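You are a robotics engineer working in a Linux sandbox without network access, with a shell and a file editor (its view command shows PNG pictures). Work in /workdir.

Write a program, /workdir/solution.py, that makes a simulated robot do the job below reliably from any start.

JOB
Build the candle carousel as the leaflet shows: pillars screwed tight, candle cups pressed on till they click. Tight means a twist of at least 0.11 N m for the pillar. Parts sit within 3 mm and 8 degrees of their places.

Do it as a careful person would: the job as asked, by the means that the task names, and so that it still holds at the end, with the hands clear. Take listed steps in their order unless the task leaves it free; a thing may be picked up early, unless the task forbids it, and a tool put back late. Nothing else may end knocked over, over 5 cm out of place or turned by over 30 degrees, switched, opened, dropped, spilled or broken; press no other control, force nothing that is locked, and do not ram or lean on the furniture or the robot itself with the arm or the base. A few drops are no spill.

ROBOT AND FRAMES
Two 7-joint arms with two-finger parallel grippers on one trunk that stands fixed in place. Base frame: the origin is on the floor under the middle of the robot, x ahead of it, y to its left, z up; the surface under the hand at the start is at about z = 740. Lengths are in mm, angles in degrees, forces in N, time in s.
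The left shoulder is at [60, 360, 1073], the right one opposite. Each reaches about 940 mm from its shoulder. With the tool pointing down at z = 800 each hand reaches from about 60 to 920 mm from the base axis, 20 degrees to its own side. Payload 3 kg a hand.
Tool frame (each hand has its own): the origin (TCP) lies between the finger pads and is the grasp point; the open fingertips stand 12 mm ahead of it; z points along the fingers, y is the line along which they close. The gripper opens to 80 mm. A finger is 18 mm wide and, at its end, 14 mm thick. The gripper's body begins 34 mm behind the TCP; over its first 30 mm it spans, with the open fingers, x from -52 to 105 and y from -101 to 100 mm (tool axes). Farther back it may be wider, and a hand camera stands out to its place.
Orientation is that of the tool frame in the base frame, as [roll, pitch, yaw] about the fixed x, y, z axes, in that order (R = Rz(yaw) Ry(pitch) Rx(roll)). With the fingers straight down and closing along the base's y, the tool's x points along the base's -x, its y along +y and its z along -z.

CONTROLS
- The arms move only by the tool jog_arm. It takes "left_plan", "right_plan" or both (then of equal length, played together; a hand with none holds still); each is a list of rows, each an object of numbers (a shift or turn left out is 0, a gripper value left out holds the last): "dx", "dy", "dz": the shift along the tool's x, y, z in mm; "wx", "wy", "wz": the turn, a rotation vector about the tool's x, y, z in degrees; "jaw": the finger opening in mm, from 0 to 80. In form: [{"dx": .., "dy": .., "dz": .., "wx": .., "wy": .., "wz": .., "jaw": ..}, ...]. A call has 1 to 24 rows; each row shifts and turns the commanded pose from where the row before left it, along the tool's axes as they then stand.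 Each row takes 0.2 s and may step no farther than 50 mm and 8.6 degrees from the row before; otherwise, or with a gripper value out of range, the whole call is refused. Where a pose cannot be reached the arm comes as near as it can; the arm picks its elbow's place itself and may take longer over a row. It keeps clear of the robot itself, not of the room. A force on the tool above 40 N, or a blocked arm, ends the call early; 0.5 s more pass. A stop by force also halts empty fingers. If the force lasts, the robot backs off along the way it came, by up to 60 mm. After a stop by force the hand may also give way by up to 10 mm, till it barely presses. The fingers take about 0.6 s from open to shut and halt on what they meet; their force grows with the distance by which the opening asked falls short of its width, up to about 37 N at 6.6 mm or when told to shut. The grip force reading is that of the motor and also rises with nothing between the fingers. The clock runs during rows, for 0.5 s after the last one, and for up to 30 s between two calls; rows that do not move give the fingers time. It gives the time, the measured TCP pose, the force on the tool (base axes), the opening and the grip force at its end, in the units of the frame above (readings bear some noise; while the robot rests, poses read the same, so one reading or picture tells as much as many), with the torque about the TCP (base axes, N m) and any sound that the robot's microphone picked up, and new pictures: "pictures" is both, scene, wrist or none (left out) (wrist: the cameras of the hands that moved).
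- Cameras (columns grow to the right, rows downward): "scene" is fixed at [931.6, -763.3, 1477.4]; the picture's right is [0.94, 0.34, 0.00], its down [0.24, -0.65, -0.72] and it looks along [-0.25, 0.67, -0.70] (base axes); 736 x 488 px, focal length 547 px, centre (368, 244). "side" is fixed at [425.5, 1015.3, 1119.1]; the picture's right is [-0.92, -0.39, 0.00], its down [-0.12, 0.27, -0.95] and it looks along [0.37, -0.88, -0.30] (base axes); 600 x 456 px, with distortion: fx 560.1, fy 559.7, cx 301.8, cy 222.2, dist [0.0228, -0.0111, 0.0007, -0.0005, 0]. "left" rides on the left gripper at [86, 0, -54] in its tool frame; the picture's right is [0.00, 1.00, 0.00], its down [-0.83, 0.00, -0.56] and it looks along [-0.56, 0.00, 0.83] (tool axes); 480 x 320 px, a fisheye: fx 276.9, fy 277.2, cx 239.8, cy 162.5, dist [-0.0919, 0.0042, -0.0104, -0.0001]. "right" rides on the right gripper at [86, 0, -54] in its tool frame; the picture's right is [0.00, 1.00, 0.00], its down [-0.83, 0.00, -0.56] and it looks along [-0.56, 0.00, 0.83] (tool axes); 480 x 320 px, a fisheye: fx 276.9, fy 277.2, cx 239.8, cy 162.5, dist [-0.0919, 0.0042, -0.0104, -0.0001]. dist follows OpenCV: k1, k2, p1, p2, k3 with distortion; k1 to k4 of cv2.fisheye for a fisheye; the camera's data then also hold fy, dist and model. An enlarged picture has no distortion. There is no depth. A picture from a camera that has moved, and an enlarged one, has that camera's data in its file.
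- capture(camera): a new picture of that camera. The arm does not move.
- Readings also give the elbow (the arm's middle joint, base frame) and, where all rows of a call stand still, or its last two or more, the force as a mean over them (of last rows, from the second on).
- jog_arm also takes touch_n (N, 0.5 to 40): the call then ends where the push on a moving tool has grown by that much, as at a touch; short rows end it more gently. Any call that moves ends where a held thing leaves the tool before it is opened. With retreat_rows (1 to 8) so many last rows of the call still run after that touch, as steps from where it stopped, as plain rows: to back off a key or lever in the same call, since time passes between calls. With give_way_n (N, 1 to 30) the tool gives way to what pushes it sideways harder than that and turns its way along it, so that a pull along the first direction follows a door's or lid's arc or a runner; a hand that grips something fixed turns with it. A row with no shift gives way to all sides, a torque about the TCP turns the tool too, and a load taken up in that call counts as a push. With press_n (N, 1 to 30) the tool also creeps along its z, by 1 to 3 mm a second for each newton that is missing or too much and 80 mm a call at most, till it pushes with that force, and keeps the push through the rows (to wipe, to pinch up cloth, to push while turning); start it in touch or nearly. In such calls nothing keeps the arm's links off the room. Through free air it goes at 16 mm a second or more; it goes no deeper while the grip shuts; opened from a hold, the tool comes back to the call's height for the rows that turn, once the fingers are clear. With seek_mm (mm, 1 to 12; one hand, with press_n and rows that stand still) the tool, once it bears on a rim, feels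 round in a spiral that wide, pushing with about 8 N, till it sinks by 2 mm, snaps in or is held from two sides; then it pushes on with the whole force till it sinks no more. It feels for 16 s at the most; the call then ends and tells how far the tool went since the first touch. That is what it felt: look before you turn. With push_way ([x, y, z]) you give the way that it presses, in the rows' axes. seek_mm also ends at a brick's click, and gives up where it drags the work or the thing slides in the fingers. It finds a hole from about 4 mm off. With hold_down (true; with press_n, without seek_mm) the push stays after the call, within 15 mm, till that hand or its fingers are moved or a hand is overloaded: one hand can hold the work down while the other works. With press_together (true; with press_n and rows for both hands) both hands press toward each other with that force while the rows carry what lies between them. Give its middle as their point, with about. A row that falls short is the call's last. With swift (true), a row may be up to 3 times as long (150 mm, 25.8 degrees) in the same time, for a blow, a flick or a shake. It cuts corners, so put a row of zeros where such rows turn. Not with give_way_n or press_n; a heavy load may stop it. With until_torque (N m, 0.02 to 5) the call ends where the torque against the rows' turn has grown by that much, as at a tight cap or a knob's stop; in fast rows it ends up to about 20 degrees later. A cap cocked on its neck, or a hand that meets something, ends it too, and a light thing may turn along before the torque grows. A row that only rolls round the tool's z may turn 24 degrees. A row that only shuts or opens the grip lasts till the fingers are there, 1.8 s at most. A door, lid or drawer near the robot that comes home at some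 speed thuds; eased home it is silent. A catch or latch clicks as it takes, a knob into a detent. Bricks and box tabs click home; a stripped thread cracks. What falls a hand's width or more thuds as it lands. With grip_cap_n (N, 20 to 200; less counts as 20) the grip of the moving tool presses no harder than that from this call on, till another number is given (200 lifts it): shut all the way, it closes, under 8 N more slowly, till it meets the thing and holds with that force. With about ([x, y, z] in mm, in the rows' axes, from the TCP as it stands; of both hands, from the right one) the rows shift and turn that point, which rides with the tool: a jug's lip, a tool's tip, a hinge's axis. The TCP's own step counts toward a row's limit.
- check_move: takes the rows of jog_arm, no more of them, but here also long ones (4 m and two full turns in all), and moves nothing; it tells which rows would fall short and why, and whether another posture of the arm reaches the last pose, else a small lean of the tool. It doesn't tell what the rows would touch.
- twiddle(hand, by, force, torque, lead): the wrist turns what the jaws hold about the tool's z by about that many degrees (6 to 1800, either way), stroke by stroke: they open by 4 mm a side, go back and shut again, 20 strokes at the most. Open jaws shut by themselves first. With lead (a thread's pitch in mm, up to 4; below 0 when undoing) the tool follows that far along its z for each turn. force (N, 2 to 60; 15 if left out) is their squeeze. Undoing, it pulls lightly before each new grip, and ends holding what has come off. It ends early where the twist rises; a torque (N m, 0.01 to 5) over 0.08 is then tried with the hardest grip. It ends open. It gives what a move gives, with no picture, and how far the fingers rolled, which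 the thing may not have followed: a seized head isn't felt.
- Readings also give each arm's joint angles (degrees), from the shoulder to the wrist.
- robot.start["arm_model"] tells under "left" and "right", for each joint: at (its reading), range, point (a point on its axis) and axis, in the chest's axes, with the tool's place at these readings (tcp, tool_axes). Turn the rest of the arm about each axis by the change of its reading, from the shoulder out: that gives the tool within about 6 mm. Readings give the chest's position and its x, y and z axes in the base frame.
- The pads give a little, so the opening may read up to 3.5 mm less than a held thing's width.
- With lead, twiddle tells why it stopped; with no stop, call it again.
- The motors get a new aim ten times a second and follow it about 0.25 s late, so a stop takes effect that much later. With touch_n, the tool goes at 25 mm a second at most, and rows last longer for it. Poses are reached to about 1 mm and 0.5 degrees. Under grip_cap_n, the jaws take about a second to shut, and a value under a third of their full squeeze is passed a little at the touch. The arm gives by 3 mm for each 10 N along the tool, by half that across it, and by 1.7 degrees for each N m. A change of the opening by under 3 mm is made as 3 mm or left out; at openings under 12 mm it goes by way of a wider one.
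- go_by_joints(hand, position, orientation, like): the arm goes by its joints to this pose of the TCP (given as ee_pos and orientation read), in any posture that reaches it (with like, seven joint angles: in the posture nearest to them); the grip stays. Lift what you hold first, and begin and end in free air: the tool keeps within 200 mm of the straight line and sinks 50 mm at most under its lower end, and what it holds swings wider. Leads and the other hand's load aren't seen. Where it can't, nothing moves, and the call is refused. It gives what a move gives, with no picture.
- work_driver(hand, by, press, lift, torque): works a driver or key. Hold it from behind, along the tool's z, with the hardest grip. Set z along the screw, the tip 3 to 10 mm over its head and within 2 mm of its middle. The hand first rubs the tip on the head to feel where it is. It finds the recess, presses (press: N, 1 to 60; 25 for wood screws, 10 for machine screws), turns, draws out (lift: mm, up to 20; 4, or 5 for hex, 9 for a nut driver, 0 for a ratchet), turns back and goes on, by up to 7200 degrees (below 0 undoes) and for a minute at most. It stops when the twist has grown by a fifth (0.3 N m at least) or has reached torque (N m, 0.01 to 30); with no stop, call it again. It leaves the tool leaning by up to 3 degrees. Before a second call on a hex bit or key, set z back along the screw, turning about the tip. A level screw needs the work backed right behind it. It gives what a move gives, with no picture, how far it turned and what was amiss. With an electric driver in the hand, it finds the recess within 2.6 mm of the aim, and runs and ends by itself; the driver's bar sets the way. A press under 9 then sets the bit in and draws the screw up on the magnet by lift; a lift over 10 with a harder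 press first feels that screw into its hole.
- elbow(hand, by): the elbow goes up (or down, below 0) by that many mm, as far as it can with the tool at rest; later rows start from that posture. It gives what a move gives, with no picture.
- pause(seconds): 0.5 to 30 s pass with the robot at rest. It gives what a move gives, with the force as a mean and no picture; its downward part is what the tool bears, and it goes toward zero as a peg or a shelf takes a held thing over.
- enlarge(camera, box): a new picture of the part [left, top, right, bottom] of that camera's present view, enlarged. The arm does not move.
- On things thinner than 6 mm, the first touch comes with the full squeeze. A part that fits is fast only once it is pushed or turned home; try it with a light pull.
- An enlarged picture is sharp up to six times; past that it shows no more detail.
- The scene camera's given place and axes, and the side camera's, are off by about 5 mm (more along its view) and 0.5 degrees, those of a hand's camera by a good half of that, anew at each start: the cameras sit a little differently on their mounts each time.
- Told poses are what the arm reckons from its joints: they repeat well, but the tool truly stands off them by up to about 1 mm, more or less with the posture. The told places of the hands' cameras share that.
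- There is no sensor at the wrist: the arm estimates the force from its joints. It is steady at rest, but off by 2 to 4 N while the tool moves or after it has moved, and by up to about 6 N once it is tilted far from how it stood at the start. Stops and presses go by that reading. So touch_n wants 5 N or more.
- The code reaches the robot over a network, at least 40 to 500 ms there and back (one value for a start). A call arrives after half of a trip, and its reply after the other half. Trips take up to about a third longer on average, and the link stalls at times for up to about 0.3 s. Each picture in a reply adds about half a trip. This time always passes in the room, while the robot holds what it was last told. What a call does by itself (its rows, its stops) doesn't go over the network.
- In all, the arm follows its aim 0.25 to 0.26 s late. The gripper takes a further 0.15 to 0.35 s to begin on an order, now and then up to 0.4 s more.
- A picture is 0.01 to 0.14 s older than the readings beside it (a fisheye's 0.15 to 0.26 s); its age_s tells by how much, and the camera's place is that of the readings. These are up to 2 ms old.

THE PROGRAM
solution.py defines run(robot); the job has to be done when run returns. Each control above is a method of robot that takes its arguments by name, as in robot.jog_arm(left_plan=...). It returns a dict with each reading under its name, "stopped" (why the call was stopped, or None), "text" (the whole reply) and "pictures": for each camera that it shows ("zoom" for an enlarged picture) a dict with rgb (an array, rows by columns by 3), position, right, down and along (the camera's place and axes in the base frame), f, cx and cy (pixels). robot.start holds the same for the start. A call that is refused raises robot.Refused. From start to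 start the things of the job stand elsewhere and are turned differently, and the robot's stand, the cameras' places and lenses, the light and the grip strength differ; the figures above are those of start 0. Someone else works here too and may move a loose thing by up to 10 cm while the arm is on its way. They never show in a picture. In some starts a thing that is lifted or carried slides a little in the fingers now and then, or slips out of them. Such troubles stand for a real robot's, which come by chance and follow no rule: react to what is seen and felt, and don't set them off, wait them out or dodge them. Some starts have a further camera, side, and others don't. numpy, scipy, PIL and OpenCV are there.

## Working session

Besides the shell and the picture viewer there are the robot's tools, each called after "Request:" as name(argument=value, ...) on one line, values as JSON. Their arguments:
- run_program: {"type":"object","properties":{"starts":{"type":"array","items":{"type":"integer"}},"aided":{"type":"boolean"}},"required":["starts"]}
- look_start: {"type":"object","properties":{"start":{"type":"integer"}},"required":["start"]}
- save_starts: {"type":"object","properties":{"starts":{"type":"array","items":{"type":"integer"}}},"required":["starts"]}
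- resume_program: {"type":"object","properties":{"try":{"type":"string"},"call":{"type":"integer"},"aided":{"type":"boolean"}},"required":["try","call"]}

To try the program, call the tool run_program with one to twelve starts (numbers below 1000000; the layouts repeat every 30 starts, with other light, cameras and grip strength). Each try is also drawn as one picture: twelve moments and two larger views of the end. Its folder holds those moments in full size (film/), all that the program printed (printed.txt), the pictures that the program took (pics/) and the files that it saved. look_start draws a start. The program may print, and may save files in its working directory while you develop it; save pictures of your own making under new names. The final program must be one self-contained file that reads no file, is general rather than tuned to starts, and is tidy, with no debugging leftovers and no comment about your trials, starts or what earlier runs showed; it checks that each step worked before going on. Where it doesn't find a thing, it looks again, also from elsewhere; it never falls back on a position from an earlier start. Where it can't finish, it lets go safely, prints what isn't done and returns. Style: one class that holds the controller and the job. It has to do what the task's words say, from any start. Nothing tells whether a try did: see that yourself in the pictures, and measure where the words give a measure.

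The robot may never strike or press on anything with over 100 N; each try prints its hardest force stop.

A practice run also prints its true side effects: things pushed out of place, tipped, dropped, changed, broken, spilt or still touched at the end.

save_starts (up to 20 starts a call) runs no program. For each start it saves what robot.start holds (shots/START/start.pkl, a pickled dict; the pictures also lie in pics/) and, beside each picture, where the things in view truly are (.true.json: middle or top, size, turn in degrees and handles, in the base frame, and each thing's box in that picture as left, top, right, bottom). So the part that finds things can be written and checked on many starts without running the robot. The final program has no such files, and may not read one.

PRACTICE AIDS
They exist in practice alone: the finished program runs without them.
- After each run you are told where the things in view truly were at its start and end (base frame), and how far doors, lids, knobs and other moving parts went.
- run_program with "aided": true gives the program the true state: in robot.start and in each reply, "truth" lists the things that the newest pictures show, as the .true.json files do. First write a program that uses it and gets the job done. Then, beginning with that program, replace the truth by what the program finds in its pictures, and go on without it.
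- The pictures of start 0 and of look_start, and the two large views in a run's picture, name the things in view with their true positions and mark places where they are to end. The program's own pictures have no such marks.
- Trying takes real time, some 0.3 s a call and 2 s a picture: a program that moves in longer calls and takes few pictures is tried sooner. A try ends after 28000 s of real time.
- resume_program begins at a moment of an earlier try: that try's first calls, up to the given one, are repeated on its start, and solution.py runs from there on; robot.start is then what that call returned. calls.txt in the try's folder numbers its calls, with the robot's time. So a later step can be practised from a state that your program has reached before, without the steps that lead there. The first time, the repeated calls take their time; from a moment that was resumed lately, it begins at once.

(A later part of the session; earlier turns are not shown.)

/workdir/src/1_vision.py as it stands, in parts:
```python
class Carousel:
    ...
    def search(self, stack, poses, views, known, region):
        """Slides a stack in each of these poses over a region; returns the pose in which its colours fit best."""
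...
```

Request:
run_program(starts=[306,310,300,302,303,304,305,307], aided=true)

```text
start 306: the program crashed; ended at 715 s after 175 calls; force stops 0; side effects: none; picture: runs/040_start306/film.png
truly, at the start (base frame, mm): carousel base middle [776.0, -111.0, 761.0], turned 86.0 degrees; carousel platter middle [622.0, 143.0, 825.0], turned -13.0 degrees; dog figure middle [890.0, -276.0, 763.0], turned -140.0 degrees; doghouse figure middle [651.0, -541.0, 762.0], turned -76.0 degrees; fir tree figure middle [906.0, -495.0, 766.0], turned -20.0 degrees; crossbeam middle [633.0, 329.0, 746.0], turned 97.0 degrees; fan wheel middle [888.0, 304.0, 765.0], turned -127.0 degrees; red candle middle [783.0, -272.0, 786.0], turned -88.0 degrees; red candle middle [785.0, -314.0, 786.0], turned -88.0 degrees; red candle middle [786.0, -356.0, 786.0], turned -88.0 degrees; red candle middle [788.0, -398.0, 786.0], turned -88.0 degrees; pillar middle [790.0, -446.0, 819.0], turned 2.0 degrees; pillar middle [791.0, -496.0, 819.0], turned 2.0 degrees; candle cup middle [665.0, -472.0, 754.0], turned -103.0 degrees; candle cup middle [658.0, -299.0, 754.0], turned 113.0 degrees; candle cup middle [675.0, -417.0, 754.0], turned -134.0 degrees
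truly, at the end (base frame, mm): carousel base middle [776.0, -111.0, 761.0], turned 86.0 degrees; carousel platter middle [622.0, 143.0, 825.0], turned -13.0 degrees; dog figure middle [609.0, -669.0, 763.0], turned 135.0 degrees; doghouse figure middle [651.0, -541.0, 762.0], turned -76.0 degrees; fir tree figure middle [906.0, -495.0, 766.0], turned -20.0 degrees; crossbeam middle [633.0, 329.0, 746.0], turned 97.0 degrees; fan wheel middle [888.0, 304.0, 765.0], turned -127.0 degrees; red candle middle [783.0, -272.0, 786.0], turned -88.0 degrees; red candle middle [785.0, -314.0, 786.0], turned -88.0 degrees; red candle middle [786.0, -356.0, 786.0], turned -88.0 degrees; red candle middle [788.0, -398.0, 786.0], turned -88.0 degrees; pillar middle [790.0, -446.0, 819.0], turned 2.0 degrees; pillar middle [791.0, -496.0, 819.0], turned 2.0 degrees; candle cup middle [665.0, -472.0, 754.0], turned -103.0 degrees; candle cup middle [658.0, -299.0, 754.0], turned 113.0 degrees; candle cup middle [675.0, -417.0, 754.0], turned -134.0 degrees
 row 21 (right hand): the force on the tool changed by as much as was asked; the commanded pose now  []
#168 t663   shut 0.0
#171 t669   fit dog  W  q0.12 (617.3 -671.1 740.0 | -74.7 l0.0) d [-4.6  2.7  0. ] err 8.9 -4.0 0.5 yaw 150.3
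#171 t669   fit dog  W  q0.37 (610.7 -671.3 740.0 | 135.8 l0.0) d [1.7 0.7 0. ] err 0.3 -0.9 0.5 yaw 0.8
#171 t669   fit dog  W  q0.17 (639.7 -657.7 751.1 | -160.2 l84.0) d [39.1 20.1  0. ] err 8.5 3.3 -11.5 yaw 64.8
#171 t669   fit dog  W  q0.19 (601.0 -673.9 751.6 | 101.1 l94.0) d [2.2 0.1 0. ] err 14.6 1.6 -13.1 yaw -33.9
#171 t669   fit dog  W  q0.21 (599.8 -673.9 755.0 | 5.4 l106.0) d [-1.2  3.7  0. ] err 13.8 -2.7 -12.6 yaw -129.6
#171 t669   fit dog  W  q0.23 (640.4 -652.4 751.6 | 128.8 l94.0) d [37.4 28.8  0. ] err 11.9 3.5 -13.1 yaw -6.2
#171 t669 FOUND dog (610.7 -671.3 740.0 | 135.8 l0.0) seen 0.75 err 0.3 -0.9 0.5 yaw 0.8
#174 t689   fit dog  W  q0.37 (610.8 -671.1 740.0 | 136.3 l0.0) d [0.1 0.2 0. ] err 0.3 -0.7 0.5 yaw 1.3
#174 t689   fit dog  W  q0.37 (610.8 -671.1 740.0 | 136.3 l0.0) d [-1.2 -2.1  0. ] err 0.3 -0.7 0.5 yaw 1.3
#174 t689   fit dog  W  q0.10 (638.0 -681.7 751.1 | 130.0 l84.0) d [40.5 -3.9  0. ] err 13.9 5.4 -11.5 yaw -5.0
#174 t689   fit dog  W  q0.11 (617.9 -633.6 751.6 | -25.3 l94.0) d [10.  49.6  0. ] err 0.7 13.4 -13.1 yaw -160.3
#174 t689   fit dog  W  q0.12 (603.1 -651.1 755.0 | -55.4 l106.0) d [ 1.4 31.3  0. ] err 7.2 -1.1 -12.6 yaw 169.6
#174 t689   fit dog  W  q0.15 (640.5 -652.3 751.6 | 129.0 l94.0) d [40.5 28.9  0. ] err 12.0 3.5 -13.1 yaw -6.0
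#174 t689 FOUND dog (610.8 -671.1 740.0 | 136.3 l0.0) seen 0.81 err 0.3 -0.7 0.5 yaw 1.3
#175 t689   fit dog  Z  q0.28 (610.4 -671.1 740.0 | 136.6 l0.0) d [-0.3  0.   0. ] err -0.0 -0.7 0.5 yaw 1.6
#175 t689   fit dog  Z  q0.28 (610.4 -671.1 740.0 | 136.7 l0.0) d [-0.  0.  0.] err -0.0 -0.7 0.5 yaw 1.7
#175 t689 TRUE [([609.0, -669.0, 763.0], 0, 135.0)]
Traceback (most recent call last):
  File "solution.py", line 1731, in run
    c.snapshot('end')
    ~~~~~~~~~~^^^^^^^
  File "solution.py", line 1705, in snapshot
    s.states[s.robot.n]=zlib.compress(pickle.dumps(d)); s.say('=====',what,'cpu %.0f'%time.process_time())
                                      ~~~~~~~~~~~~^^^
AttributeError: Can't get local object 'main.<locals>.jaws'

start 310: the program crashed; ended at 779 s after 190 calls; force stops 0; side effects: none; picture: runs/040_start310/film.png
truly, at the start (base frame, mm): carousel base middle [756.0, -41.0, 761.0], turned -91.0 degrees; carousel platter middle [824.0, 160.0, 825.0], turned -179.0 degrees; dog figure middle [651.0, -311.0, 763.0], turned -12.0 degrees; doghouse figure middle [671.0, 101.0, 762.0], turned 7.0 degrees; fir tree figure middle [581.0, -204.0, 766.0], turned 155.0 degrees; crossbeam middle [597.0, 333.0, 746.0], turned -91.0 degrees; fan wheel middle [750.0, 419.0, 765.0], turned 62.0 degrees; red candle middle [875.0, -262.0, 786.0], turned -99.0 degrees; red candle middle [869.0, -304.0, 786.0], turned -99.0 degrees; red candle middle [863.0, -346.0, 786.0], turned -99.0 degrees; red candle middle [856.0, -387.0, 786.0], turned -99.0 degrees; pillar middle [849.0, -434.0, 819.0], turned -9.0 degrees; pillar middle [842.0, -484.0, 819.0], turned -9.0 degrees; candle cup middle [726.0, -407.0, 754.0], turned -128.0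 degrees; candle cup middle [760.0, -198.0, 754.0], turned 143.0 degrees; candle cup middle [618.0, -454.0, 754.0], turned -18.0 degrees
truly, at the end (base frame, mm): carousel base middle [756.0, -41.0, 761.0], turned -91.0 degrees; carousel platter middle [824.0, 160.0, 825.0], turned -179.0 degrees; dog figure middle [628.0, -324.0, 763.0], turned -165.0 degrees; doghouse figure middle [671.0, 101.0, 762.0], turned 7.0 degrees; fir tree figure middle [581.0, -204.0, 766.0], turned 155.0 degrees; crossbeam middle [597.0, 333.0, 746.0], turned -91.0 degrees; fan wheel middle [750.0, 419.0, 765.0], turned 62.0 degrees; red candle middle [875.0, -262.0, 786.0], turned -99.0 degrees; red candle middle [869.0, -304.0, 786.0], turned -99.0 degrees; red candle middle [863.0, -346.0, 786.0], turned -99.0 degrees; red candle middle [856.0, -387.0, 786.0], turned -99.0 degrees; pillar middle [849.0, -434.0, 819.0], turned -9.0 degrees; pillar middle [842.0, -484.0, 819.0], turned -9.0 degrees; candle cup middle [726.0, -407.0, 754.0], turned -128.0 degrees; candle cup middle [760.0, -198.0, 754.0], turned 143.0 degrees; candle cup middle [618.0, -454.0, 754.0], turned -18.0 degrees
ow 21 (right hand): the force on the tool changed by as much as was asked; the commanded pose now  []
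#183 t726   shut 0.0
#186 t732   fit dog  W  q0.15 (634.9 -315.5 740.0 | -103.3 l0.0) d [-4.2 -2.6  0. ] err 6.4 6.6 0.5 yaw 61.7
#186 t732   fit dog  W  q0.36 (631.5 -321.0 740.0 | -163.1 l0.0) d [1.5 0.  0. ] err 1.6 2.5 0.5 yaw 1.9
#186 t732   fit dog  W  q0.19 (629.0 -282.1 751.1 | -88.7 l84.0) d [-1.  50.5  0. ] err 1.5 18.3 -11.5 yaw 76.3
#186 t732   fit dog  W  q0.19 (630.3 -330.8 751.6 | 176.2 l94.0) d [ 1.5 -1.6  0. ] err 1.9 16.7 -13.1 yaw -18.8
#186 t732   fit dog  W  q0.20 (630.8 -326.9 755.0 | 81.2 l106.0) d [0.8 5.3 0. ] err 6.3 20.0 -12.6 yaw -113.8
#186 t732   fit dog  W  q0.21 (629.0 -285.7 751.6 | -169.4 l94.0) d [-8.2 46.5  0. ] err 3.3 14.9 -13.1 yaw -4.4
#186 t732 FOUND dog (631.5 -321.0 740.0 | -163.1 l0.0) seen 0.73 err 1.6 2.5 0.5 yaw 1.9
#189 t754   fit dog  W  q0.27 (630.5 -321.4 740.0 | -160.6 l0.0) d [-1.  -0.5  0. ] err 0.6 1.9 0.5 yaw 4.4
#189 t754   fit dog  W  q0.26 (630.2 -321.4 740.0 | -158.4 l0.0) d [ 0.2 -0.4  0. ] err 0.4 1.9 0.5 yaw 6.6
#189 t754   fit dog  W  q0.12 (633.4 -288.2 751.1 | -98.6 l84.0) d [ 3.4 50.4  0. ] err 1.9 12.5 -11.5 yaw 66.4
#189 t754   fit dog  W  q0.14 (636.6 -328.1 751.6 | -137.1 l94.0) d [-2.3  2.1  0. ] err -8.8 11.7 -13.1 yaw 27.9
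#189 t754   fit dog  W  q0.12 (629.5 -332.0 755.0 | 80.8 l106.0) d [-0.5  3.1  0. ] err 5.2 14.8 -12.6 yaw -114.2
#189 t754   fit dog  W  q0.15 (628.9 -285.7 751.6 | -169.6 l94.0) d [-5.3 49.5  0. ] err 3.2 14.9 -13.1 yaw -4.6
#189 t754 FOUND dog (630.5 -321.4 740.0 | -160.6 l0.0) seen 0.75 err 0.6 1.9 0.5 yaw 4.4
#190 t754   fit dog  Z  q0.22 (629.4 -321.4 740.0 | -163.7 l0.0) d [-1.1  0.   0. ] err -0.5 2.0 0.5 yaw 1.3
#190 t754   fit dog  Z  q0.22 (629.4 -321.4 740.0 | -163.8 l0.0) d [0. 0. 0.] err -0.5 2.1 0.5 yaw 1.2
#190 t754 TRUE [([628.0, -324.0, 763.0], 0, -165.0)]
Traceback (most recent call last):
  File "solution.py", line 1731, in run
    c.snapshot('end')
    ~~~~~~~~~~^^^^^^^
  File "solution.py", line 1705, in snapshot
    s.states[s.robot.n]=zlib.compress(pickle.dumps(d)); s.say('=====',what,'cpu %.0f'%time.process_time())
                                      ~~~~~~~~~~~~^^^
AttributeError: Can't get local object 'main.<locals>.jaws'

start 300: the program crashed; ended at 688 s after 172 calls; force stops 0; side effects: none; picture: runs/040_start300/film.png
truly, at the start (base frame, mm): carousel base middle [673.0, -16.0, 761.0], turned 176.0 degrees; carousel platter middle [708.0, 209.0, 825.0], turned 103.0 degrees; dog figure middle [706.0, -363.0, 763.0], turned 32.0 degrees; doghouse figure middle [859.0, -418.0, 762.0], turned 158.0 degrees; fir tree figure middle [706.0, -300.0, 766.0], turned -66.0 degrees; crossbeam middle [650.0, 417.0, 746.0], turned -113.0 degrees; fan wheel middle [837.0, 426.0, 765.0], turned -32.0 degrees; red candle middle [787.0, -199.0, 786.0], turned -94.0 degrees; red candle middle [785.0, -241.0, 786.0], turned -94.0 degrees; red candle middle [782.0, -282.0, 786.0], turned -94.0 degrees; red candle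 middle [779.0, -324.0, 786.0], turned -94.0 degrees; pillar middle [776.0, -372.0, 819.0], turned -4.0 degrees; pillar middle [773.0, -422.0, 819.0], turned -4.0 degrees; candle cup middle [697.0, -230.0, 754.0], turned 150.0 degrees; candle cup middle [620.0, -188.0, 754.0], turned 42.0 degrees; candle cup middle [579.0, -253.0, 754.0], turned 61.0 degrees
truly, at the end (base frame, mm): carousel base middle [673.0, -16.0, 761.0], turned 176.0 degrees; carousel platter middle [708.0, 209.0, 825.0], turned 103.0 degrees; dog figure middle [626.0, -443.0, 763.0], turned -36.0 degrees; doghouse figure middle [859.0, -418.0, 762.0], turned 158.0 degrees; fir tree figure middle [706.0, -300.0, 766.0], turned -66.0 degrees; crossbeam middle [650.0, 417.0, 746.0], turned -113.0 degrees; fan wheel middle [837.0, 426.0, 765.0], turned -32.0 degrees; red candle middle [787.0, -199.0, 786.0], turned -94.0 degrees; red candle middle [785.0, -241.0, 786.0], turned -94.0 degrees; red candle middle [782.0, -282.0, 786.0], turned -94.0 degrees; red candle middle [779.0, -324.0, 786.0], turned -94.0 degrees; pillar middle [776.0, -372.0, 819.0], turned -4.0 degrees; pillar middle [773.0, -422.0, 819.0], turned -4.0 degrees; candle cup middle [697.0, -230.0, 754.0], turned 150.0 degrees; candle cup middle [620.0, -188.0, 754.0], turned 42.0 degrees; candle cup middle [579.0, -253.0, 754.0], turned 61.0 degrees
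-1.   2.1] [-0.2  0. ] az -120
#162 t634   release dog (631.5 -441.1 742.3 | -31.0 l12.0)
#165 t638   shut 0.0
#168 t644   fit dog  W  q0.43 (624.8 -439.7 740.0 | -34.1 l0.0) d [-7.   1.6  0. ] err 0.4 2.2 0.5 yaw 1.9
#168 t644   fit dog  W  q0.43 (624.6 -440.0 740.0 | -34.3 l0.0) d [0.6 1.  0. ] err 0.3 1.9 0.5 yaw 1.7
#168 t644   fit dog  W  q0.22 (651.5 -405.6 751.1 | -127.0 l84.0) d [32.2 37.1  0. ] err 11.3 18.6 -11.5 yaw -91.0
#168 t644   fit dog  W  q0.18 (620.1 -445.9 751.6 | 140.7 l94.0) d [ 6.4 -3.5  0. ] err 7.4 16.5 -13.1 yaw 176.7
#168 t644   fit dog  W  q0.23 (620.5 -443.2 755.0 | 51.4 l106.0) d [3.9 2.2 0. ] err 9.0 17.9 -12.6 yaw 87.4
#168 t644   fit dog  W  q0.22 (621.1 -446.3 751.6 | -29.0 l94.0) d [1.5 2.  0. ] err 8.2 16.2 -13.1 yaw 7.0
#168 t644 FOUND dog (624.8 -439.7 740.0 | -34.1 l0.0) seen 0.70 err 0.4 2.2 0.5 yaw 1.9
#171 t663   fit dog  W  q0.30 (624.0 -440.4 740.0 | -35.0 l0.0) d [-0.8 -0.8  0. ] err -0.3 1.4 0.5 yaw 1.0
#171 t663   fit dog  W  q0.30 (623.9 -440.5 740.0 | -34.7 l0.0) d [-0.1  0.5  0. ] err -0.4 1.3 0.5 yaw 1.3
#171 t663   fit dog  W  q0.16 (603.3 -406.6 751.1 | -56.8 l84.0) d [-23.8  48.2   0. ] err -9.8 16.7 -11.5 yaw -20.8
#171 t663   fit dog  W  q0.13 (598.3 -407.6 751.6 | 35.4 l94.0) d [-27.7  43.5   0. ] err -12.5 17.4 -13.1 yaw 71.4
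#171 t663   fit dog  W  q0.14 (605.8 -411.1 755.0 | -53.0 l106.0) d [-23.8  37.9   0. ] err -6.3 13.4 -12.6 yaw -17.0
#171 t663   fit dog  W  q0.13 (605.1 -410.7 751.6 | -138.5 l94.0) d [-25.9  42.6   0. ] err -6.9 13.4 -13.1 yaw -102.5
#171 t663 FOUND dog (624.0 -440.4 740.0 | -35.0 l0.0) seen 0.80 err -0.3 1.4 0.5 yaw 1.0
#172 t663   fit dog  Z  q0.19 (622.6 -439.5 740.0 | -32.4 l0.0) d [-1.4  0.9  0. ] err -1.7 2.5 0.5 yaw 3.6
#172 t663   fit dog  Z  q0.19 (622.8 -439.5 740.0 | -35.3 l0.0) d [ 0.2 -0.   0. ] err -1.6 2.3 0.5 yaw 0.7
#172 t663 TRUE [([626.0, -443.0, 763.0], 0, -36.0)]
Traceback (most recent call last):
  File "solution.py", line 1731, in run
    c.snapshot('end')
    ~~~~~~~~~~^^^^^^^
  File "solution.py", line 1705, in snapshot
    s.states[s.robot.n]=zlib.compress(pickle.dumps(d)); s.say('=====',what,'cpu %.0f'%time.process_time())
                                      ~~~~~~~~~~~~^^^
AttributeError: Can't get local object 'main.<locals>.jaws'

start 302: the program crashed; ended at 750 s after 186 calls; force stops 0; side effects: none; picture: runs/040_start302/film.png
truly, at the start (base frame, mm): carousel base middle [760.0, 82.0, 761.0], turned 179.0 degrees; carousel platter middle [628.0, 297.0, 825.0], turned -57.0 degrees; dog figure middle [820.0, -154.0, 763.0], turned -148.0 degrees; doghouse figure middle [633.0, -151.0, 762.0], turned 141.0 degrees; fir tree figure middle [606.0, -273.0, 766.0], turned -24.0 degrees; crossbeam middle [658.0, 494.0, 746.0], turned -53.0 degrees; fan wheel middle [845.0, 345.0, 765.0], turned -169.0 degrees; red candle middle [758.0, -84.0, 786.0], turned -92.0 degrees; red candle middle [756.0, -126.0, 786.0], turned -92.0 degrees; red candle middle [754.0, -168.0, 786.0], turned -92.0 degrees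; red candle middle [753.0, -210.0, 786.0], turned -92.0 degrees; pillar middle [751.0, -258.0, 819.0], turned -2.0 degrees; pillar middle [749.0, -308.0, 819.0], turned -2.0 degrees; candle cup middle [671.0, -207.0, 754.0], turned 168.0 degrees; candle cup middle [649.0, -398.0, 754.0], turned 14.0 degrees; candle cup middle [672.0, -309.0, 754.0], turned -112.0 degrees
truly, at the end (base frame, mm): carousel base middle [760.0, 82.0, 761.0], turned 179.0 degrees; carousel platter middle [628.0, 297.0, 825.0], turned -57.0 degrees; dog figure middle [683.0, -511.0, 763.0], turned -26.0 degrees; doghouse figure middle [633.0, -151.0, 762.0], turned 141.0 degrees; fir tree figure middle [606.0, -273.0, 766.0], turned -24.0 degrees; crossbeam middle [658.0, 494.0, 746.0], turned -53.0 degrees; fan wheel middle [845.0, 345.0, 765.0], turned -169.0 degrees; red candle middle [758.0, -84.0, 786.0], turned -92.0 degrees; red candle middle [756.0, -126.0, 786.0], turned -92.0 degrees; red candle middle [754.0, -168.0, 786.0], turned -92.0 degrees; red candle middle [753.0, -210.0, 786.0], turned -92.0 degrees; pillar middle [751.0, -258.0, 819.0], turned -2.0 degrees; pillar middle [749.0, -308.0, 819.0], turned -2.0 degrees; candle cup middle [671.0, -207.0, 754.0], turned 168.0 degrees; candle cup middle [649.0, -398.0, 754.0], turned 14.0 degrees; candle cup middle [672.0, -309.0, 754.0], turned -112.0 degrees
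699   touch -0.8 off [0.1 0.8] [0.5 0.5] az -120
#176 t699   release dog (688.1 -511.7 743.4 | -31.4 l18.0)
#179 t704   shut 0.0
#182 t709   fit dog  W  q0.38 (681.2 -509.7 740.0 | -27.8 l0.0) d [-6.4  2.5  0. ] err 0.0 0.3 0.5 yaw -1.8
#182 t709   fit dog  W  q0.37 (681.1 -510.0 740.0 | -27.6 l0.0) d [ 0.1 -0.   0. ] err -0.2 0.1 0.5 yaw -1.6
#182 t709   fit dog  W  q0.21 (677.6 -512.5 751.1 | 28.2 l84.0) d [ 4.3 -2.4  0. ] err 15.3 9.7 -11.5 yaw 54.2
#182 t709   fit dog  W  q0.19 (684.8 -482.5 751.6 | 20.7 l94.0) d [11.  29.5  0. ] err 12.0 7.3 -13.1 yaw 46.7
#182 t709   fit dog  W  q0.20 (677.6 -509.5 755.0 | 23.8 l106.0) d [4.6 6.1 0. ] err 15.8 10.8 -12.6 yaw 49.8
#182 t709   fit dog  W  q0.19 (672.4 -514.6 751.6 | -67.4 l94.0) d [ 0.7 -0.6  0. ] err 11.8 3.5 -13.1 yaw -41.4
#182 t709 FOUND dog (681.2 -509.7 740.0 | -27.8 l0.0) seen 0.71 err 0.0 0.3 0.5 yaw -1.8
#185 t727   fit dog  W  q0.36 (681.1 -509.9 740.0 | -26.7 l0.0) d [-0.1 -0.1  0. ] err -0.1 0.2 0.5 yaw -0.7
#185 t727   fit dog  W  q0.36 (681.0 -509.9 740.0 | -24.5 l0.0) d [0.  0.1 0. ] err -0.2 0.3 0.5 yaw 1.5
#185 t727   fit dog  W  q0.13 (658.0 -503.9 751.1 | 1.0 l84.0) d [-19.9  19.9   0. ] err -1.4 7.5 -11.5 yaw 27.0
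#185 t727   fit dog  W  q0.14 (688.3 -474.8 751.6 | -18.0 l94.0) d [14.4 44.5  0. ] err 0.0 13.3 -13.1 yaw 8.0
#185 t727   fit dog  W  q0.12 (677.8 -514.4 755.0 | 61.1 l106.0) d [-0.2  6.   0. ] err 6.0 16.9 -12.6 yaw 87.1
#185 t727   fit dog  W  q0.12 (702.3 -506.0 751.6 | 86.3 l94.0) d [28.8 17.4  0. ] err -3.9 8.6 -13.1 yaw 112.3
#185 t727 FOUND dog (681.1 -509.9 740.0 | -26.7 l0.0) seen 0.80 err -0.1 0.2 0.5 yaw -0.7
#186 t727   fit dog  Z  q0.23 (680.8 -509.7 740.0 | -24.0 l0.0) d [-0.3  0.1  0. ] err -0.4 0.4 0.5 yaw 2.0
#186 t727   fit dog  Z  q0.21 (681.1 -509.7 740.0 | -26.2 l0.0) d [0.3 0.  0. ] err -0.1 0.4 0.5 yaw -0.2
#186 t727 TRUE [([683.0, -511.0, 763.0], 0, -26.0)]
Traceback (most recent call last):
  File "solution.py", line 1731, in run
    c.snapshot('end')
    ~~~~~~~~~~^^^^^^^
  File "solution.py", line 1705, in snapshot
    s.states[s.robot.n]=zlib.compress(pickle.dumps(d)); s.say('=====',what,'cpu %.0f'%time.process_time())
                                      ~~~~~~~~~~~~^^^
AttributeError: Can't get local object 'main.<locals>.jaws'

start 303: the program crashed; ended at 712 s after 184 calls; force stops 0; side effects: none; picture: runs/040_start303/film.png
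truly, at the start (base frame, mm): carousel base middle [737.0, 87.0, 761.0], turned -88.0 degrees; carousel platter middle [652.0, 346.0, 825.0], turned 18.0 degrees; dog figure middle [668.0, -257.0, 763.0], turned -21.0 degrees; doghouse figure middle [912.0, -233.0, 762.0], turned -167.0 degrees; fir tree figure middle [678.0, -186.0, 766.0], turned 17.0 degrees; crossbeam middle [651.0, 572.0, 746.0], turned 96.0 degrees; fan wheel middle [849.0, 314.0, 765.0], turned -82.0 degrees; red candle middle [795.0, -111.0, 786.0], turned -89.0 degrees; red candle middle [796.0, -153.0, 786.0], turned -89.0 degrees; red candle middle [796.0, -195.0, 786.0], turned -89.0 degrees; red candle middle [797.0, -237.0, 786.0], turned -89.0 degrees; pillar middle [798.0, -285.0, 819.0], turned 1.0 degrees; pillar middle [799.0, -335.0, 819.0], turned 1.0 degrees; candle cup middle [594.0, -77.0, 754.0], turned 11.0 degrees; candle cup middle [585.0, 185.0, 754.0], turned -167.0 degrees; candle cup middle [676.0, -97.0, 754.0], turned -66.0 degrees
truly, at the end (base frame, mm): carousel base middle [737.0, 87.0, 761.0], turned -88.0 degrees; carousel platter middle [652.0, 346.0, 825.0], turned 18.0 degrees; dog figure middle [588.0, -199.0, 749.0], turned -7.0 degrees; doghouse figure middle [912.0, -233.0, 762.0], turned -167.0 degrees; fir tree figure middle [678.0, -186.0, 766.0], turned 17.0 degrees; crossbeam middle [651.0, 572.0, 746.0], turned 96.0 degrees; fan wheel middle [849.0, 314.0, 765.0], turned -82.0 degrees; red candle middle [795.0, -111.0, 786.0], turned -89.0 degrees; red candle middle [796.0, -153.0, 786.0], turned -89.0 degrees; red candle middle [796.0, -195.0, 786.0], turned -89.0 degrees; red candle middle [797.0, -237.0, 786.0], turned -89.0 degrees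; pillar middle [798.0, -285.0, 819.0], turned 1.0 degrees; pillar middle [799.0, -335.0, 819.0], turned 1.0 degrees; candle cup middle [594.0, -77.0, 754.0], turned 11.0 degrees; candle cup middle [585.0, 185.0, 754.0], turned -167.0 degrees; candle cup middle [676.0, -97.0, 754.0], turned -66.0 degrees
| 175.6 l94.0) d [ 5.7 -0.3  0. ] err -2.3 0.6 0.9 yaw -177.4
#176 t628 FOUND dog (590.0 -175.2 751.6 | -11.7 l94.0) seen 0.70 err -0.8 0.5 0.9 yaw -4.7
#178 t665   glide calls 2 err [-1.   1.4  0. ] [-29.5, -21.2, 4.6, 139.6, 1.6, 61.6, -115.8]
#180 t669   fit dog  W  q0.35 (588.2 -175.9 751.6 | -3.9 l94.0) d [-1.8 -0.8  0. ] err 0.6 -0.5 0.9 yaw 3.1
#180 t669   fit dog  W  q0.18 (588.8 -180.9 740.0 | -15.6 l0.0) d [-2.2  5.1  0. ] err 2.7 17.6 14.5 yaw -8.6
#180 t669   fit dog  W  q0.21 (589.0 -176.8 751.1 | -102.1 l84.0) d [ 1.  -2.4  0. ] err -4.0 -0.9 2.5 yaw -95.1
#180 t669   fit dog  W  q0.34 (588.3 -175.9 751.6 | -4.1 l94.0) d [ 2.3 -1.3  0. ] err 0.6 -0.4 0.9 yaw 2.9
#180 t669   fit dog  W  q0.23 (589.0 -175.1 755.0 | -87.8 l106.0) d [ 1.  -0.2  0. ] err 1.9 0.8 1.4 yaw -80.8
#180 t669   fit dog  W  q0.26 (588.3 -176.2 751.6 | 178.9 l94.0) d [4.5 1.7 0. ] err -2.1 -0.6 0.9 yaw -174.1
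#180 t669 FOUND dog (588.2 -175.9 751.6 | -3.9 l94.0) seen 0.68 err 0.6 -0.5 0.9 yaw 3.1
#183 t689   fit dog  W  q0.32 (588.4 -175.8 751.6 | -4.8 l94.0) d [0.2 0.1 0. ] err 0.5 -0.3 0.9 yaw 2.2
#183 t689   fit dog  W  q0.12 (587.1 -181.9 740.0 | -149.0 l0.0) d [2.1 7.1 0. ] err -2.6 16.1 14.5 yaw -142.0
#183 t689   fit dog  W  q0.17 (588.7 -177.1 751.1 | -101.6 l84.0) d [ 0.7 -2.7  0. ] err -4.0 -1.2 2.5 yaw -94.6
#183 t689   fit dog  W  q0.32 (588.4 -175.7 751.6 | -4.8 l94.0) d [ 2.4 -1.2  0. ] err 0.4 -0.3 0.9 yaw 2.2
#183 t689   fit dog  W  q0.21 (588.9 -173.9 755.0 | -88.8 l106.0) d [0.9 1.  0. ] err 1.3 2.0 1.4 yaw -81.8
#183 t689   fit dog  W  q0.24 (588.6 -176.0 751.6 | 175.9 l94.0) d [4.7 1.9 0. ] err -3.1 -0.2 0.9 yaw -177.1
#183 t689 FOUND dog (588.4 -175.8 751.6 | -4.8 l94.0) seen 0.78 err 0.5 -0.3 0.9 yaw 2.2
#184 t689   fit dog  W  q0.29 (588.3 -175.3 752.0 | -5.4 l97.2) d [-0.1  0.5  0.4] err 0.2 0.3 0.0 yaw 1.6
#184 t689 TRUE [([588.0, -199.0, 749.0], 97, -7.0)]
Traceback (most recent call last):
  File "solution.py", line 1731, in run
    c.snapshot('end')
    ~~~~~~~~~~^^^^^^^
  File "solution.py", line 1705, in snapshot
    s.states[s.robot.n]=zlib.compress(pickle.dumps(d)); s.say('=====',what,'cpu %.0f'%time.process_time())
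                                      ~~~~~~~~~~~~^^^
AttributeError: Can't get local object 'main.<locals>.jaws'

start 304: the program crashed; ended at 882 s after 223 calls; force stops 1, the hardest at 40 N; side effects: none; picture: runs/040_start304/film.png
truly, at the start (base frame, mm): carousel base middle [731.0, -112.0, 761.0], turned -99.0 degrees; carousel platter middle [739.0, 101.0, 825.0], turned -104.0 degrees; dog figure middle [587.0, -285.0, 763.0], turned -75.0 degrees; doghouse figure middle [669.0, -287.0, 762.0], turned 150.0 degrees; fir tree figure middle [674.0, -544.0, 766.0], turned 154.0 degrees; crossbeam middle [648.0, 268.0, 746.0], turned 113.0 degrees; fan wheel middle [799.0, 290.0, 765.0], turned -85.0 degrees; red candle middle [777.0, -327.0, 786.0], turned -89.0 degrees; red candle middle [778.0, -369.0, 786.0], turned -89.0 degrees; red candle middle [779.0, -411.0, 786.0], turned -89.0 degrees; red candle middle [780.0, -453.0, 786.0], turned -89.0 degrees; pillar middle [781.0, -501.0, 819.0], turned 1.0 degrees; pillar middle [782.0, -551.0, 819.0], turned 1.0 degrees; candle cup middle [891.0, -410.0, 754.0], turned 25.0 degrees; candle cup middle [603.0, -596.0, 754.0], turned 127.0 degrees; candle cup middle [700.0, -376.0, 754.0], turned 156.0 degrees
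truly, at the end (base frame, mm): carousel base middle [731.0, -112.0, 761.0], turned -99.0 degrees; carousel platter middle [739.0, 101.0, 825.0], turned -104.0 degrees; dog figure middle [607.0, -426.0, 763.0], turned 162.0 degrees; doghouse figure middle [669.0, -287.0, 762.0], turned 150.0 degrees; fir tree figure middle [674.0, -544.0, 766.0], turned 154.0 degrees; crossbeam middle [648.0, 268.0, 746.0], turned 113.0 degrees; fan wheel middle [799.0, 290.0, 765.0], turned -85.0 degrees; red candle middle [777.0, -327.0, 786.0], turned -89.0 degrees; red candle middle [778.0, -369.0, 786.0], turned -89.0 degrees; red candle middle [779.0, -411.0, 786.0], turned -89.0 degrees; red candle middle [780.0, -453.0, 786.0], turned -89.0 degrees; pillar middle [781.0, -501.0, 819.0], turned 1.0 degrees; pillar middle [782.0, -551.0, 819.0], turned 1.0 degrees; candle cup middle [891.0, -410.0, 754.0], turned 25.0 degrees; candle cup middle [603.0, -596.0, 754.0], turned 127.0 degrees; candle cup middle [700.0, -376.0, 754.0], turned 156.0 degrees
8
#208 t828   fit dog  W  q0.30 (612.8 -408.5 751.6 | -171.1 l94.0) d [ 2.  -5.7  0. ] err 1.5 -2.0 0.9 yaw 0.9
#208 t828 FOUND dog (612.8 -408.5 751.6 | -171.1 l94.0) seen 0.74 err 1.5 -2.0 0.9 yaw 0.9
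#209 t828   fit dog  W  q0.34 (612.8 -407.1 750.5 | -172.4 l95.8) d [-0.1  1.4 -1.1] err 0.9 -0.5 -0.9 yaw -0.4
#209 t828 TRUE [([613.0, -430.0, 749.0], 97, -172.0)]
#209 t828 STANDUP
#209 t828 PICK dog right score 0.0 az -82 tilt -31 (612.8 -407.1 752.9 | -172.4 l95.8)
#212 t857   fit dog  W  q0.34 (612.9 -410.7 752.9 | -172.1 l95.8) d [ 0.1 -3.6  0. ] err 1.1 -4.1 1.5 yaw -0.1
#214 t863   shut 15.8
#216 t865   fit dog held Z  q0.20 (616.6 -409.7 781.4 | -174.5 l95.8) d [ 3.7  1.1 -1.9] err -0.2 -5.2 0.1 yaw -9.5
#216 t865   fit dog held Z  q0.19 (616.5 -409.3 781.7 | -174.4 l97.9) d [-0.1  0.4  0.3] err -0.3 -4.6 -0.5 yaw -9.4
#216 t865   fit dog held Z  q0.19 (616.5 -409.0 781.7 | -174.5 l97.9) d [0.  0.2 0. ] err -0.3 -4.4 -0.5 yaw -9.5
#216 t865   HELD dog (616.6 -409.7 781.4 | -174.5 l95.8) d [ 3.7  1.1 -1.9] err -0.2 -5.2 0.1 yaw -9.5
#216 t865   opening 15.7 36.2 joints [-6.7, 37.0, -9.9, 110.4, 43.2, 55.6, -145.2]
#218 t872   fit dog held Z  q0.14 (612.2 -425.5 766.9 | 160.4 l6.2) d [0.3 1.  0.6] err -0.5 0.7 5.2 yaw -1.6
#218 t872   fit dog held Z  q0.10 (609.3 -433.9 762.1 | 160.4 l4.3) d [-2.8 -8.4 -4.8] err -2.2 -3.5 0.5 yaw -1.6
#218 t872   fit dog held Z  q0.11 (609.3 -433.9 762.0 | 160.4 l4.3) d [-0.   0.  -0.1] err -2.3 -3.5 0.4 yaw -1.6
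#218 t872   HELD dog (612.2 -425.5 766.9 | 160.4 l6.2) d [0.3 1.  0.6] err -0.5 0.7 5.2 yaw -1.6
   #219 right {'touch_n': 6} [610.0, -422.7, 787.0] F [2.0, 1.1, 2.5] Mz 0.13 w 15.7 row 9 (right hand): the force on the tool changed by as much as was asked; the commanded pose now l []
#219 t876   touch 6.5 off [0.5 1.8] [-0.5  0.3] az -105
#219 t876   release dog (611.1 -427.1 741.2 | 160.3 l6.0)
#222 t881   shut 0.0
Traceback (most recent call last):
  File "solution.py", line 1731, in run
    c.snapshot('end')
    ~~~~~~~~~~^^^^^^^
  File "solution.py", line 1705, in snapshot
    s.states[s.robot.n]=zlib.compress(pickle.dumps(d)); s.say('=====',what,'cpu %.0f'%time.process_time())
                                      ~~~~~~~~~~~~^^^
AttributeError: Can't get local object 'main.<locals>.jaws'

start 305: the program crashed; ended at 692 s after 172 calls; force stops 0; side effects: none; picture: runs/040_start305/film.png
truly, at the start (base frame, mm): carousel base middle [774.0, -19.0, 761.0], turned -92.0 degrees; carousel platter middle [631.0, 201.0, 825.0], turned -100.0 degrees; dog figure middle [579.0, 89.0, 763.0], turned 102.0 degrees; doghouse figure middle [804.0, -493.0, 762.0], turned -56.0 degrees; fir tree figure middle [874.0, -285.0, 766.0], turned -13.0 degrees; crossbeam middle [630.0, 368.0, 746.0], turned 119.0 degrees; fan wheel middle [820.0, 280.0, 765.0], turned 119.0 degrees; red candle middle [789.0, -178.0, 786.0], turned -90.0 degrees; red candle middle [789.0, -220.0, 786.0], turned -90.0 degrees; red candle middle [789.0, -262.0, 786.0], turned -90.0 degrees; red candle middle [789.0, -304.0, 786.0], turned -90.0 degrees; pillar middle [789.0, -352.0, 819.0], turned 0.0 degrees; pillar middle [789.0, -402.0, 819.0], turned 0.0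 degrees; candle cup middle [586.0, -200.0, 754.0], turned 120.0 degrees; candle cup middle [604.0, -319.0, 754.0], turned 150.0 degrees; candle cup middle [695.0, -323.0, 754.0], turned 60.0 degrees
truly, at the end (base frame, mm): carousel base middle [774.0, -19.0, 761.0], turned -92.0 degrees; carousel platter middle [631.0, 201.0, 825.0], turned -100.0 degrees; dog figure middle [634.0, -439.0, 763.0], turned -31.0 degrees; doghouse figure middle [804.0, -493.0, 762.0], turned -56.0 degrees; fir tree figure middle [874.0, -285.0, 766.0], turned -13.0 degrees; crossbeam middle [630.0, 368.0, 746.0], turned 119.0 degrees; fan wheel middle [820.0, 280.0, 765.0], turned 119.0 degrees; red candle middle [789.0, -178.0, 786.0], turned -90.0 degrees; red candle middle [789.0, -220.0, 786.0], turned -90.0 degrees; red candle middle [789.0, -262.0, 786.0], turned -90.0 degrees; red candle middle [789.0, -304.0, 786.0], turned -90.0 degrees; pillar middle [789.0, -352.0, 819.0], turned 0.0 degrees; pillar middle [789.0, -402.0, 819.0], turned 0.0 degrees; candle cup middle [586.0, -200.0, 754.0], turned 120.0 degrees; candle cup middle [604.0, -319.0, 754.0], turned 150.0 degrees; candle cup middle [695.0, -323.0, 754.0], turned 60.0 degrees
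41   shut 0.0
#167 t647   glide calls 1 err [ 1.2 -0.9  0.4] [14.9, 22.7, -29.4, 125.4, 36.0, 37.0, -101.8]
#168 t647   fit dog  W  q0.47 (631.6 -436.9 740.0 | -30.8 l0.0) d [-0.2 -1.7  0. ] err -0.7 1.0 0.5 yaw 0.2
#168 t647   fit dog  W  q0.46 (631.6 -437.1 740.0 | -30.8 l0.0) d [1.6 0.9 0. ] err -0.7 0.9 0.5 yaw 0.2
#168 t647   fit dog  W  q0.19 (629.2 -439.1 751.1 | 49.6 l84.0) d [-2.1 -5.5  0. ] err 10.5 17.8 -11.5 yaw 80.6
#168 t647   fit dog  W  q0.18 (664.2 -404.7 751.6 | -50.8 l94.0) d [41.5 31.8  0. ] err 13.3 18.0 -13.1 yaw -19.8
#168 t647   fit dog  W  q0.24 (625.8 -446.6 755.0 | 55.4 l106.0) d [ 0.1 -7.2  0. ] err 4.9 11.5 -12.6 yaw 86.4
#168 t647   fit dog  W  q0.23 (657.2 -409.4 751.6 | 147.4 l94.0) d [31.7 36.   0. ] err 8.9 11.0 -13.1 yaw 178.4
#168 t647 FOUND dog (631.6 -436.9 740.0 | -30.8 l0.0) seen 0.72 err -0.7 1.0 0.5 yaw 0.2
#171 t667   fit dog  W  q0.33 (630.7 -437.9 740.0 | -30.2 l0.0) d [-0.9 -1.   0. ] err -1.5 0.1 0.5 yaw 0.8
#171 t667   fit dog  W  q0.34 (630.7 -438.0 740.0 | -30.5 l0.0) d [0.7 0.  0. ] err -1.5 -0.0 0.5 yaw 0.5
#171 t667   fit dog  W  q0.13 (611.8 -403.9 751.1 | -65.3 l84.0) d [-21.3  47.8   0. ] err -12.4 13.6 -11.5 yaw -34.3
#171 t667   fit dog  W  q0.11 (635.8 -402.7 751.6 | -30.7 l94.0) d [ 0.8 48.4  0. ] err -8.5 15.1 -13.1 yaw 0.3
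#171 t667   fit dog  W  q0.13 (613.4 -407.8 755.0 | -52.3 l106.0) d [-19.6  43.5   0. ] err -6.5 12.9 -12.6 yaw -21.3
#171 t667   fit dog  W  q0.12 (612.7 -406.8 751.6 | -141.0 l94.0) d [-24.3  43.5   0. ] err -8.1 12.8 -13.1 yaw -110.0
#171 t667 FOUND dog (630.7 -437.9 740.0 | -30.2 l0.0) seen 0.80 err -1.5 0.1 0.5 yaw 0.8
#172 t667   fit dog  Z  q0.24 (630.3 -438.3 740.0 | -29.0 l0.0) d [-0.4 -0.4  0. ] err -2.0 -0.3 0.5 yaw 2.0
#172 t667   fit dog  Z  q0.23 (630.3 -438.4 740.0 | -29.4 l0.0) d [ 0. -0.  0.] err -1.9 -0.3 0.5 yaw 1.6
#172 t667 TRUE [([634.0, -439.0, 763.0], 0, -31.0)]
Traceback (most recent call last):
  File "solution.py", line 1731, in run
    c.snapshot('end')
    ~~~~~~~~~~^^^^^^^
  File "solution.py", line 1705, in snapshot
    s.states[s.robot.n]=zlib.compress(pickle.dumps(d)); s.say('=====',what,'cpu %.0f'%time.process_time())
                                      ~~~~~~~~~~~~^^^
AttributeError: Can't get local object 'main.<locals>.jaws'

start 307: the program crashed; ended at 667 s after 154 calls; force stops 0; side effects: none; picture: runs/040_start307/film.png
truly, at the start (base frame, mm): carousel base middle [783.0, 49.0, 761.0], turned 2.0 degrees; carousel platter middle [591.0, 177.0, 825.0], turned -6.0 degrees; dog figure middle [892.0, -99.0, 763.0], turned -102.0 degrees; doghouse figure middle [629.0, -97.0, 762.0], turned 152.0 degrees; fir tree figure middle [610.0, -368.0, 766.0], turned -10.0 degrees; crossbeam middle [714.0, 353.0, 746.0], turned 66.0 degrees; fan wheel middle [919.0, 315.0, 765.0], turned 135.0 degrees; red candle middle [788.0, -122.0, 786.0], turned -88.0 degrees; red candle middle [790.0, -164.0, 786.0], turned -88.0 degrees; red candle middle [791.0, -206.0, 786.0], turned -88.0 degrees; red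 candle middle [793.0, -248.0, 786.0], turned -88.0 degrees; pillar middle [795.0, -296.0, 819.0], turned 2.0 degrees; pillar middle [797.0, -346.0, 819.0], turned 2.0 degrees; candle cup middle [656.0, -202.0, 754.0], turned 51.0 degrees; candle cup middle [609.0, 8.0, 754.0], turned 31.0 degrees; candle cup middle [629.0, -421.0, 754.0], turned 123.0 degrees
truly, at the end (base frame, mm): carousel base middle [783.0, 49.0, 761.0], turned 2.0 degrees; carousel platter middle [591.0, 177.0, 825.0], turned -6.0 degrees; dog figure middle [665.0, -518.0, 749.0], turned 116.0 degrees; doghouse figure middle [629.0, -97.0, 762.0], turned 152.0 degrees; fir tree figure middle [610.0, -368.0, 766.0], turned -10.0 degrees; crossbeam middle [714.0, 353.0, 746.0], turned 66.0 degrees; fan wheel middle [919.0, 315.0, 765.0], turned 135.0 degrees; red candle middle [789.0, -122.0, 786.0], turned -88.0 degrees; red candle middle [790.0, -164.0, 786.0], turned -88.0 degrees; red candle middle [792.0, -206.0, 786.0], turned -88.0 degrees; red candle middle [793.0, -248.0, 786.0], turned -88.0 degrees; pillar middle [795.0, -296.0, 819.0], turned 2.0 degrees; pillar middle [797.0, -345.0, 819.0], turned 0.0 degrees; candle cup middle [656.0, -202.0, 754.0], turned 51.0 degrees; candle cup middle [609.0, 8.0, 754.0], turned 31.0 degrees; candle cup middle [629.0, -421.0, 754.0], turned 123.0 degrees
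. ] err 1.7 1.7 1.4 yaw -98.3
#145 t575   fit dog  W  q0.18 (652.4 -534.3 751.6 | -33.3 l94.0) d [ 7.3 -3.1  0. ] err 1.9 2.2 0.9 yaw -149.3
#145 t575 FOUND dog (645.4 -527.7 751.6 | 116.6 l94.0) seen 0.70 err 0.4 2.6 0.9 yaw 0.6
#150 t619   fit dog  W  q0.34 (645.1 -529.4 751.6 | 115.2 l94.0) d [-0.3 -1.7  0. ] err 0.4 0.3 0.9 yaw -0.8
#150 t619   fit dog  W  q0.16 (651.7 -525.9 740.0 | -61.6 l0.0) d [-8.3 -0.9  0. ] err -12.4 -9.7 14.5 yaw -177.6
#150 t619   fit dog  W  q0.27 (645.9 -529.5 751.1 | 33.4 l84.0) d [-3.4  3.1  0. ] err 0.6 1.4 2.5 yaw -82.6
#150 t619   fit dog  W  q0.36 (645.2 -529.1 751.6 | 113.6 l94.0) d [-1.5  0.4  0. ] err 0.8 0.1 0.9 yaw -2.4
#150 t619   fit dog  W  q0.29 (645.3 -530.7 755.0 | 33.2 l106.0) d [-1.4  4.7  0. ] err -0.4 -0.0 1.4 yaw -82.8
#150 t619   fit dog  W  q0.30 (645.4 -529.1 751.6 | -63.2 l94.0) d [-10.1   3.2   0. ] err 2.2 -2.3 0.9 yaw -179.2
#150 t619 FOUND dog (645.1 -529.4 751.6 | 115.2 l94.0) seen 0.69 err 0.4 0.3 0.9 yaw -0.8
#153 t643   fit dog  W  q0.31 (645.5 -529.5 751.6 | 118.1 l94.0) d [ 0.5 -0.1  0. ] err 0.3 1.3 0.9 yaw 2.1
#153 t643   fit dog  W  q0.11 (654.0 -521.2 740.0 | -35.4 l0.0) d [-6.   3.8  0. ] err -9.4 -4.3 14.5 yaw -151.4
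#153 t643   fit dog  W  q0.16 (645.8 -529.6 751.1 | 33.3 l84.0) d [-3.6  3.1  0. ] err 0.5 1.3 2.5 yaw -82.7
#153 t643   fit dog  W  q0.30 (645.2 -529.3 751.6 | 115.5 l94.0) d [-1.5  0.1  0. ] err 0.5 0.5 0.9 yaw -0.5
#153 t643   fit dog  W  q0.21 (645.2 -530.9 755.0 | 34.2 l106.0) d [-1.5  1.4  0. ] err -0.7 0.1 1.4 yaw -81.8
#153 t643   fit dog  W  q0.24 (645.5 -529.3 751.6 | -62.8 l94.0) d [-7.  6.  0.] err 2.3 -2.3 0.9 yaw -178.8
#153 t643 FOUND dog (645.5 -529.5 751.6 | 118.1 l94.0) seen 0.78 err 0.3 1.3 0.9 yaw 2.1
#154 t643   fit dog  W  q0.33 (645.1 -529.6 752.0 | 116.9 l97.5) d [-0.5 -0.1  0.4] err -0.3 1.2 0.3 yaw 0.9
#154 t643 TRUE [([665.0, -518.0, 749.0], 96, 116.0)]
Traceback (most recent call last):
  File "solution.py", line 1731, in run
    c.snapshot('end')
    ~~~~~~~~~~^^^^^^^
  File "solution.py", line 1705, in snapshot
    s.states[s.robot.n]=zlib.compress(pickle.dumps(d)); s.say('=====',what,'cpu %.0f'%time.process_time())
                                      ~~~~~~~~~~~~^^^
AttributeError: Can't get local object 'main.<locals>.jaws'
```

```bash
cd /workdir; for s in 306 310 307 300 302 305 303 304; do python3 - $s <<'E'
import sys,re
out=[]
for l in open(f'/workdir/runs/040_start{sys.argv[1]}/printed.txt'):
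    w=l.split()
    if 'WAIST' in l: out.append('W'+w[-1])
    elif 'STANDUP' in l: out.append('\n   UP'+w[0])
    elif 'PICK' in l: out.append('p%s'%w[10])
    elif ' shut ' in l: out.append('s'+w[-1])
    elif 'release' in l: out.append('r'+w[-1][:-1])
    elif ' touch ' in l and 'off' in l and 'touch_n' not in l: out.append('t'+w[3])
    elif 'TRUE' in l: out.append('TILT='+re.search(r'\], (\d+)',l)[1])
    elif '!!!!!' in l: out.append(l.strip()[:90])
print(sys.argv[1],' '.join(out))
E
done
```

```text
306 W23 p20 s13.3 t-2.1 rl0.0 s0.0 p0 s18.4 TILT=97 
   UP#66 p-31 s18.7 t-2.8 rl6.0 s0.0 TILT=0 p0 s18.4 TILT=97 
   UP#106 p44 s18.4 t-0.5 rl18.0 s18.4 s0.0 TILT=0 p0 s18.4 TILT=97 
   UP#149 p50 s18.4 t0.2 rl12.0 s18.4 s0.0 TILT=0
310 W23 p0 s18.7 t-0.1 rl0.0 s0.0 p-0 s18.7 TILT=108 
   UP#60 p-0 s13.6 t-2.9 rl109.6 s0.0 TILT=108 
   UP#83 p-31 s13.4 t-2.8 rl18.0 s0.0 TILT=97 
   UP#105 p50 s19.8 t0.8 rl12.0 s0.0 p0 s18.7 TILT=97 
   UP#138 p25 s19.4 t-1.5 rl97.9 s0.0 TILT=96 
   UP#162 p50 s18.7 t0.2 rl12.0 s18.7 s0.0 TILT=0
307 W23 p33 s22.6 t-2.5 rl0.0 s0.0 p-0 s18.5 TILT=108 
   UP#63 p-31 s13.3 t-3.5 rl18.0 s0.0 TILT=97 
   UP#86 p50 s18.9 t-1.0 rl12.0 s0.0 TILT=0 p0 s18.5 TILT=96 
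   UP#125 p50 #130 t536 !!!!! the right hand was stopped on its way: stopped in row 3 (right hand): the  TILT=96
300 W15 p0 s13.4 t-1.2 rl0.0 s0.0 p-0 s18.5 TILT=96 
   UP#63 p-0 s15.8 t2.5 rl96.5 s0.0 TILT=97 
   UP#85 p50 s20.4 t0.5 rl12.0 s0.0 TILT=0 p-0 s18.5 TILT=97 
   UP#126 p25 s18.7 t-3.2 rl97.9 s0.0 TILT=97 
   UP#149 p50 s20.4 t0.4 rl12.0 s0.0 TILT=0
302 W15 p0 s22.4 t-2.3 rl0.0 s0.0 p0 s18.4 TILT=84 
   UP#62 p25 s13.6 t-3.3 rl84.3 s0.0 TILT=84 
   UP#85 p50 s20.7 t0.1 rl6.0 s0.0 TILT=0 p-0 s18.4 TILT=97 
   UP#127 p-31 s20.7 t-3.1 rl18.0 s0.0 TILT=0 p-0 s18.4 TILT=97 
   UP#165 p50 s20.7 t-0.8 rl18.0 s0.0 TILT=0
305 W17 p0 s13.5 t-3.3 rl0.0 s0.0 p0 s18.6 TILT=97 
   UP#63 p0 s18.6 t-3.5 rl97.8 s0.0 TILT=97 
   UP#85 p50 s20.5 t1.1 rl12.0 s0.0 TILT=0 p-0 s18.4 TILT=97 
   UP#126 p25 s18.9 t-3.8 rl97.7 s0.0 TILT=97 
   UP#149 p50 s20.5 t-0.5 rl12.0 s0.0 TILT=0
303 W40 p0 s18.5 t-0.7 rl0.0 s0.0 p0 s18.5 TILT=108 
   UP#60 p-31 s12.9 t-4.1 rl18.0 s0.0 TILT=97 
   UP#85 p50 s16.3 t-0.5 rl18.0 s0.0 TILT=0 p-0 s18.5 TILT=84 
   UP#126 p50 s13.3 t-0.2 rl6.0 s0.0 TILT=0 p-0 s18.5 #162 t593 !!!!! the left hand does not reach its goal TILT=97
304 W40 p0 s18.5 t-0.1 rl0.0 s0.0 p0 s18.5 TILT=97 
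   UP#61 p25 s18.7 t-3.4 rl97.8 s0.0 TILT=97 
   UP#86 p44 s16.4 t0.2 rl6.0 s0.0 TILT=0 p-0 s18.5 TILT=97 
   UP#124 p50 s16.4 t-0.8 rl6.0 s0.0 TILT=0 p0 s18.5 TILT=97 
   UP#163 p0 s17.3 t-3.5 rl97.9 s0.0 TILT=97 
   UP#186 p0 s16.0 t-3.7 rl96.0 s0.0 TILT=97 
   UP#209 p-31 s15.8 t6.5 rl6.0 s0.0
```

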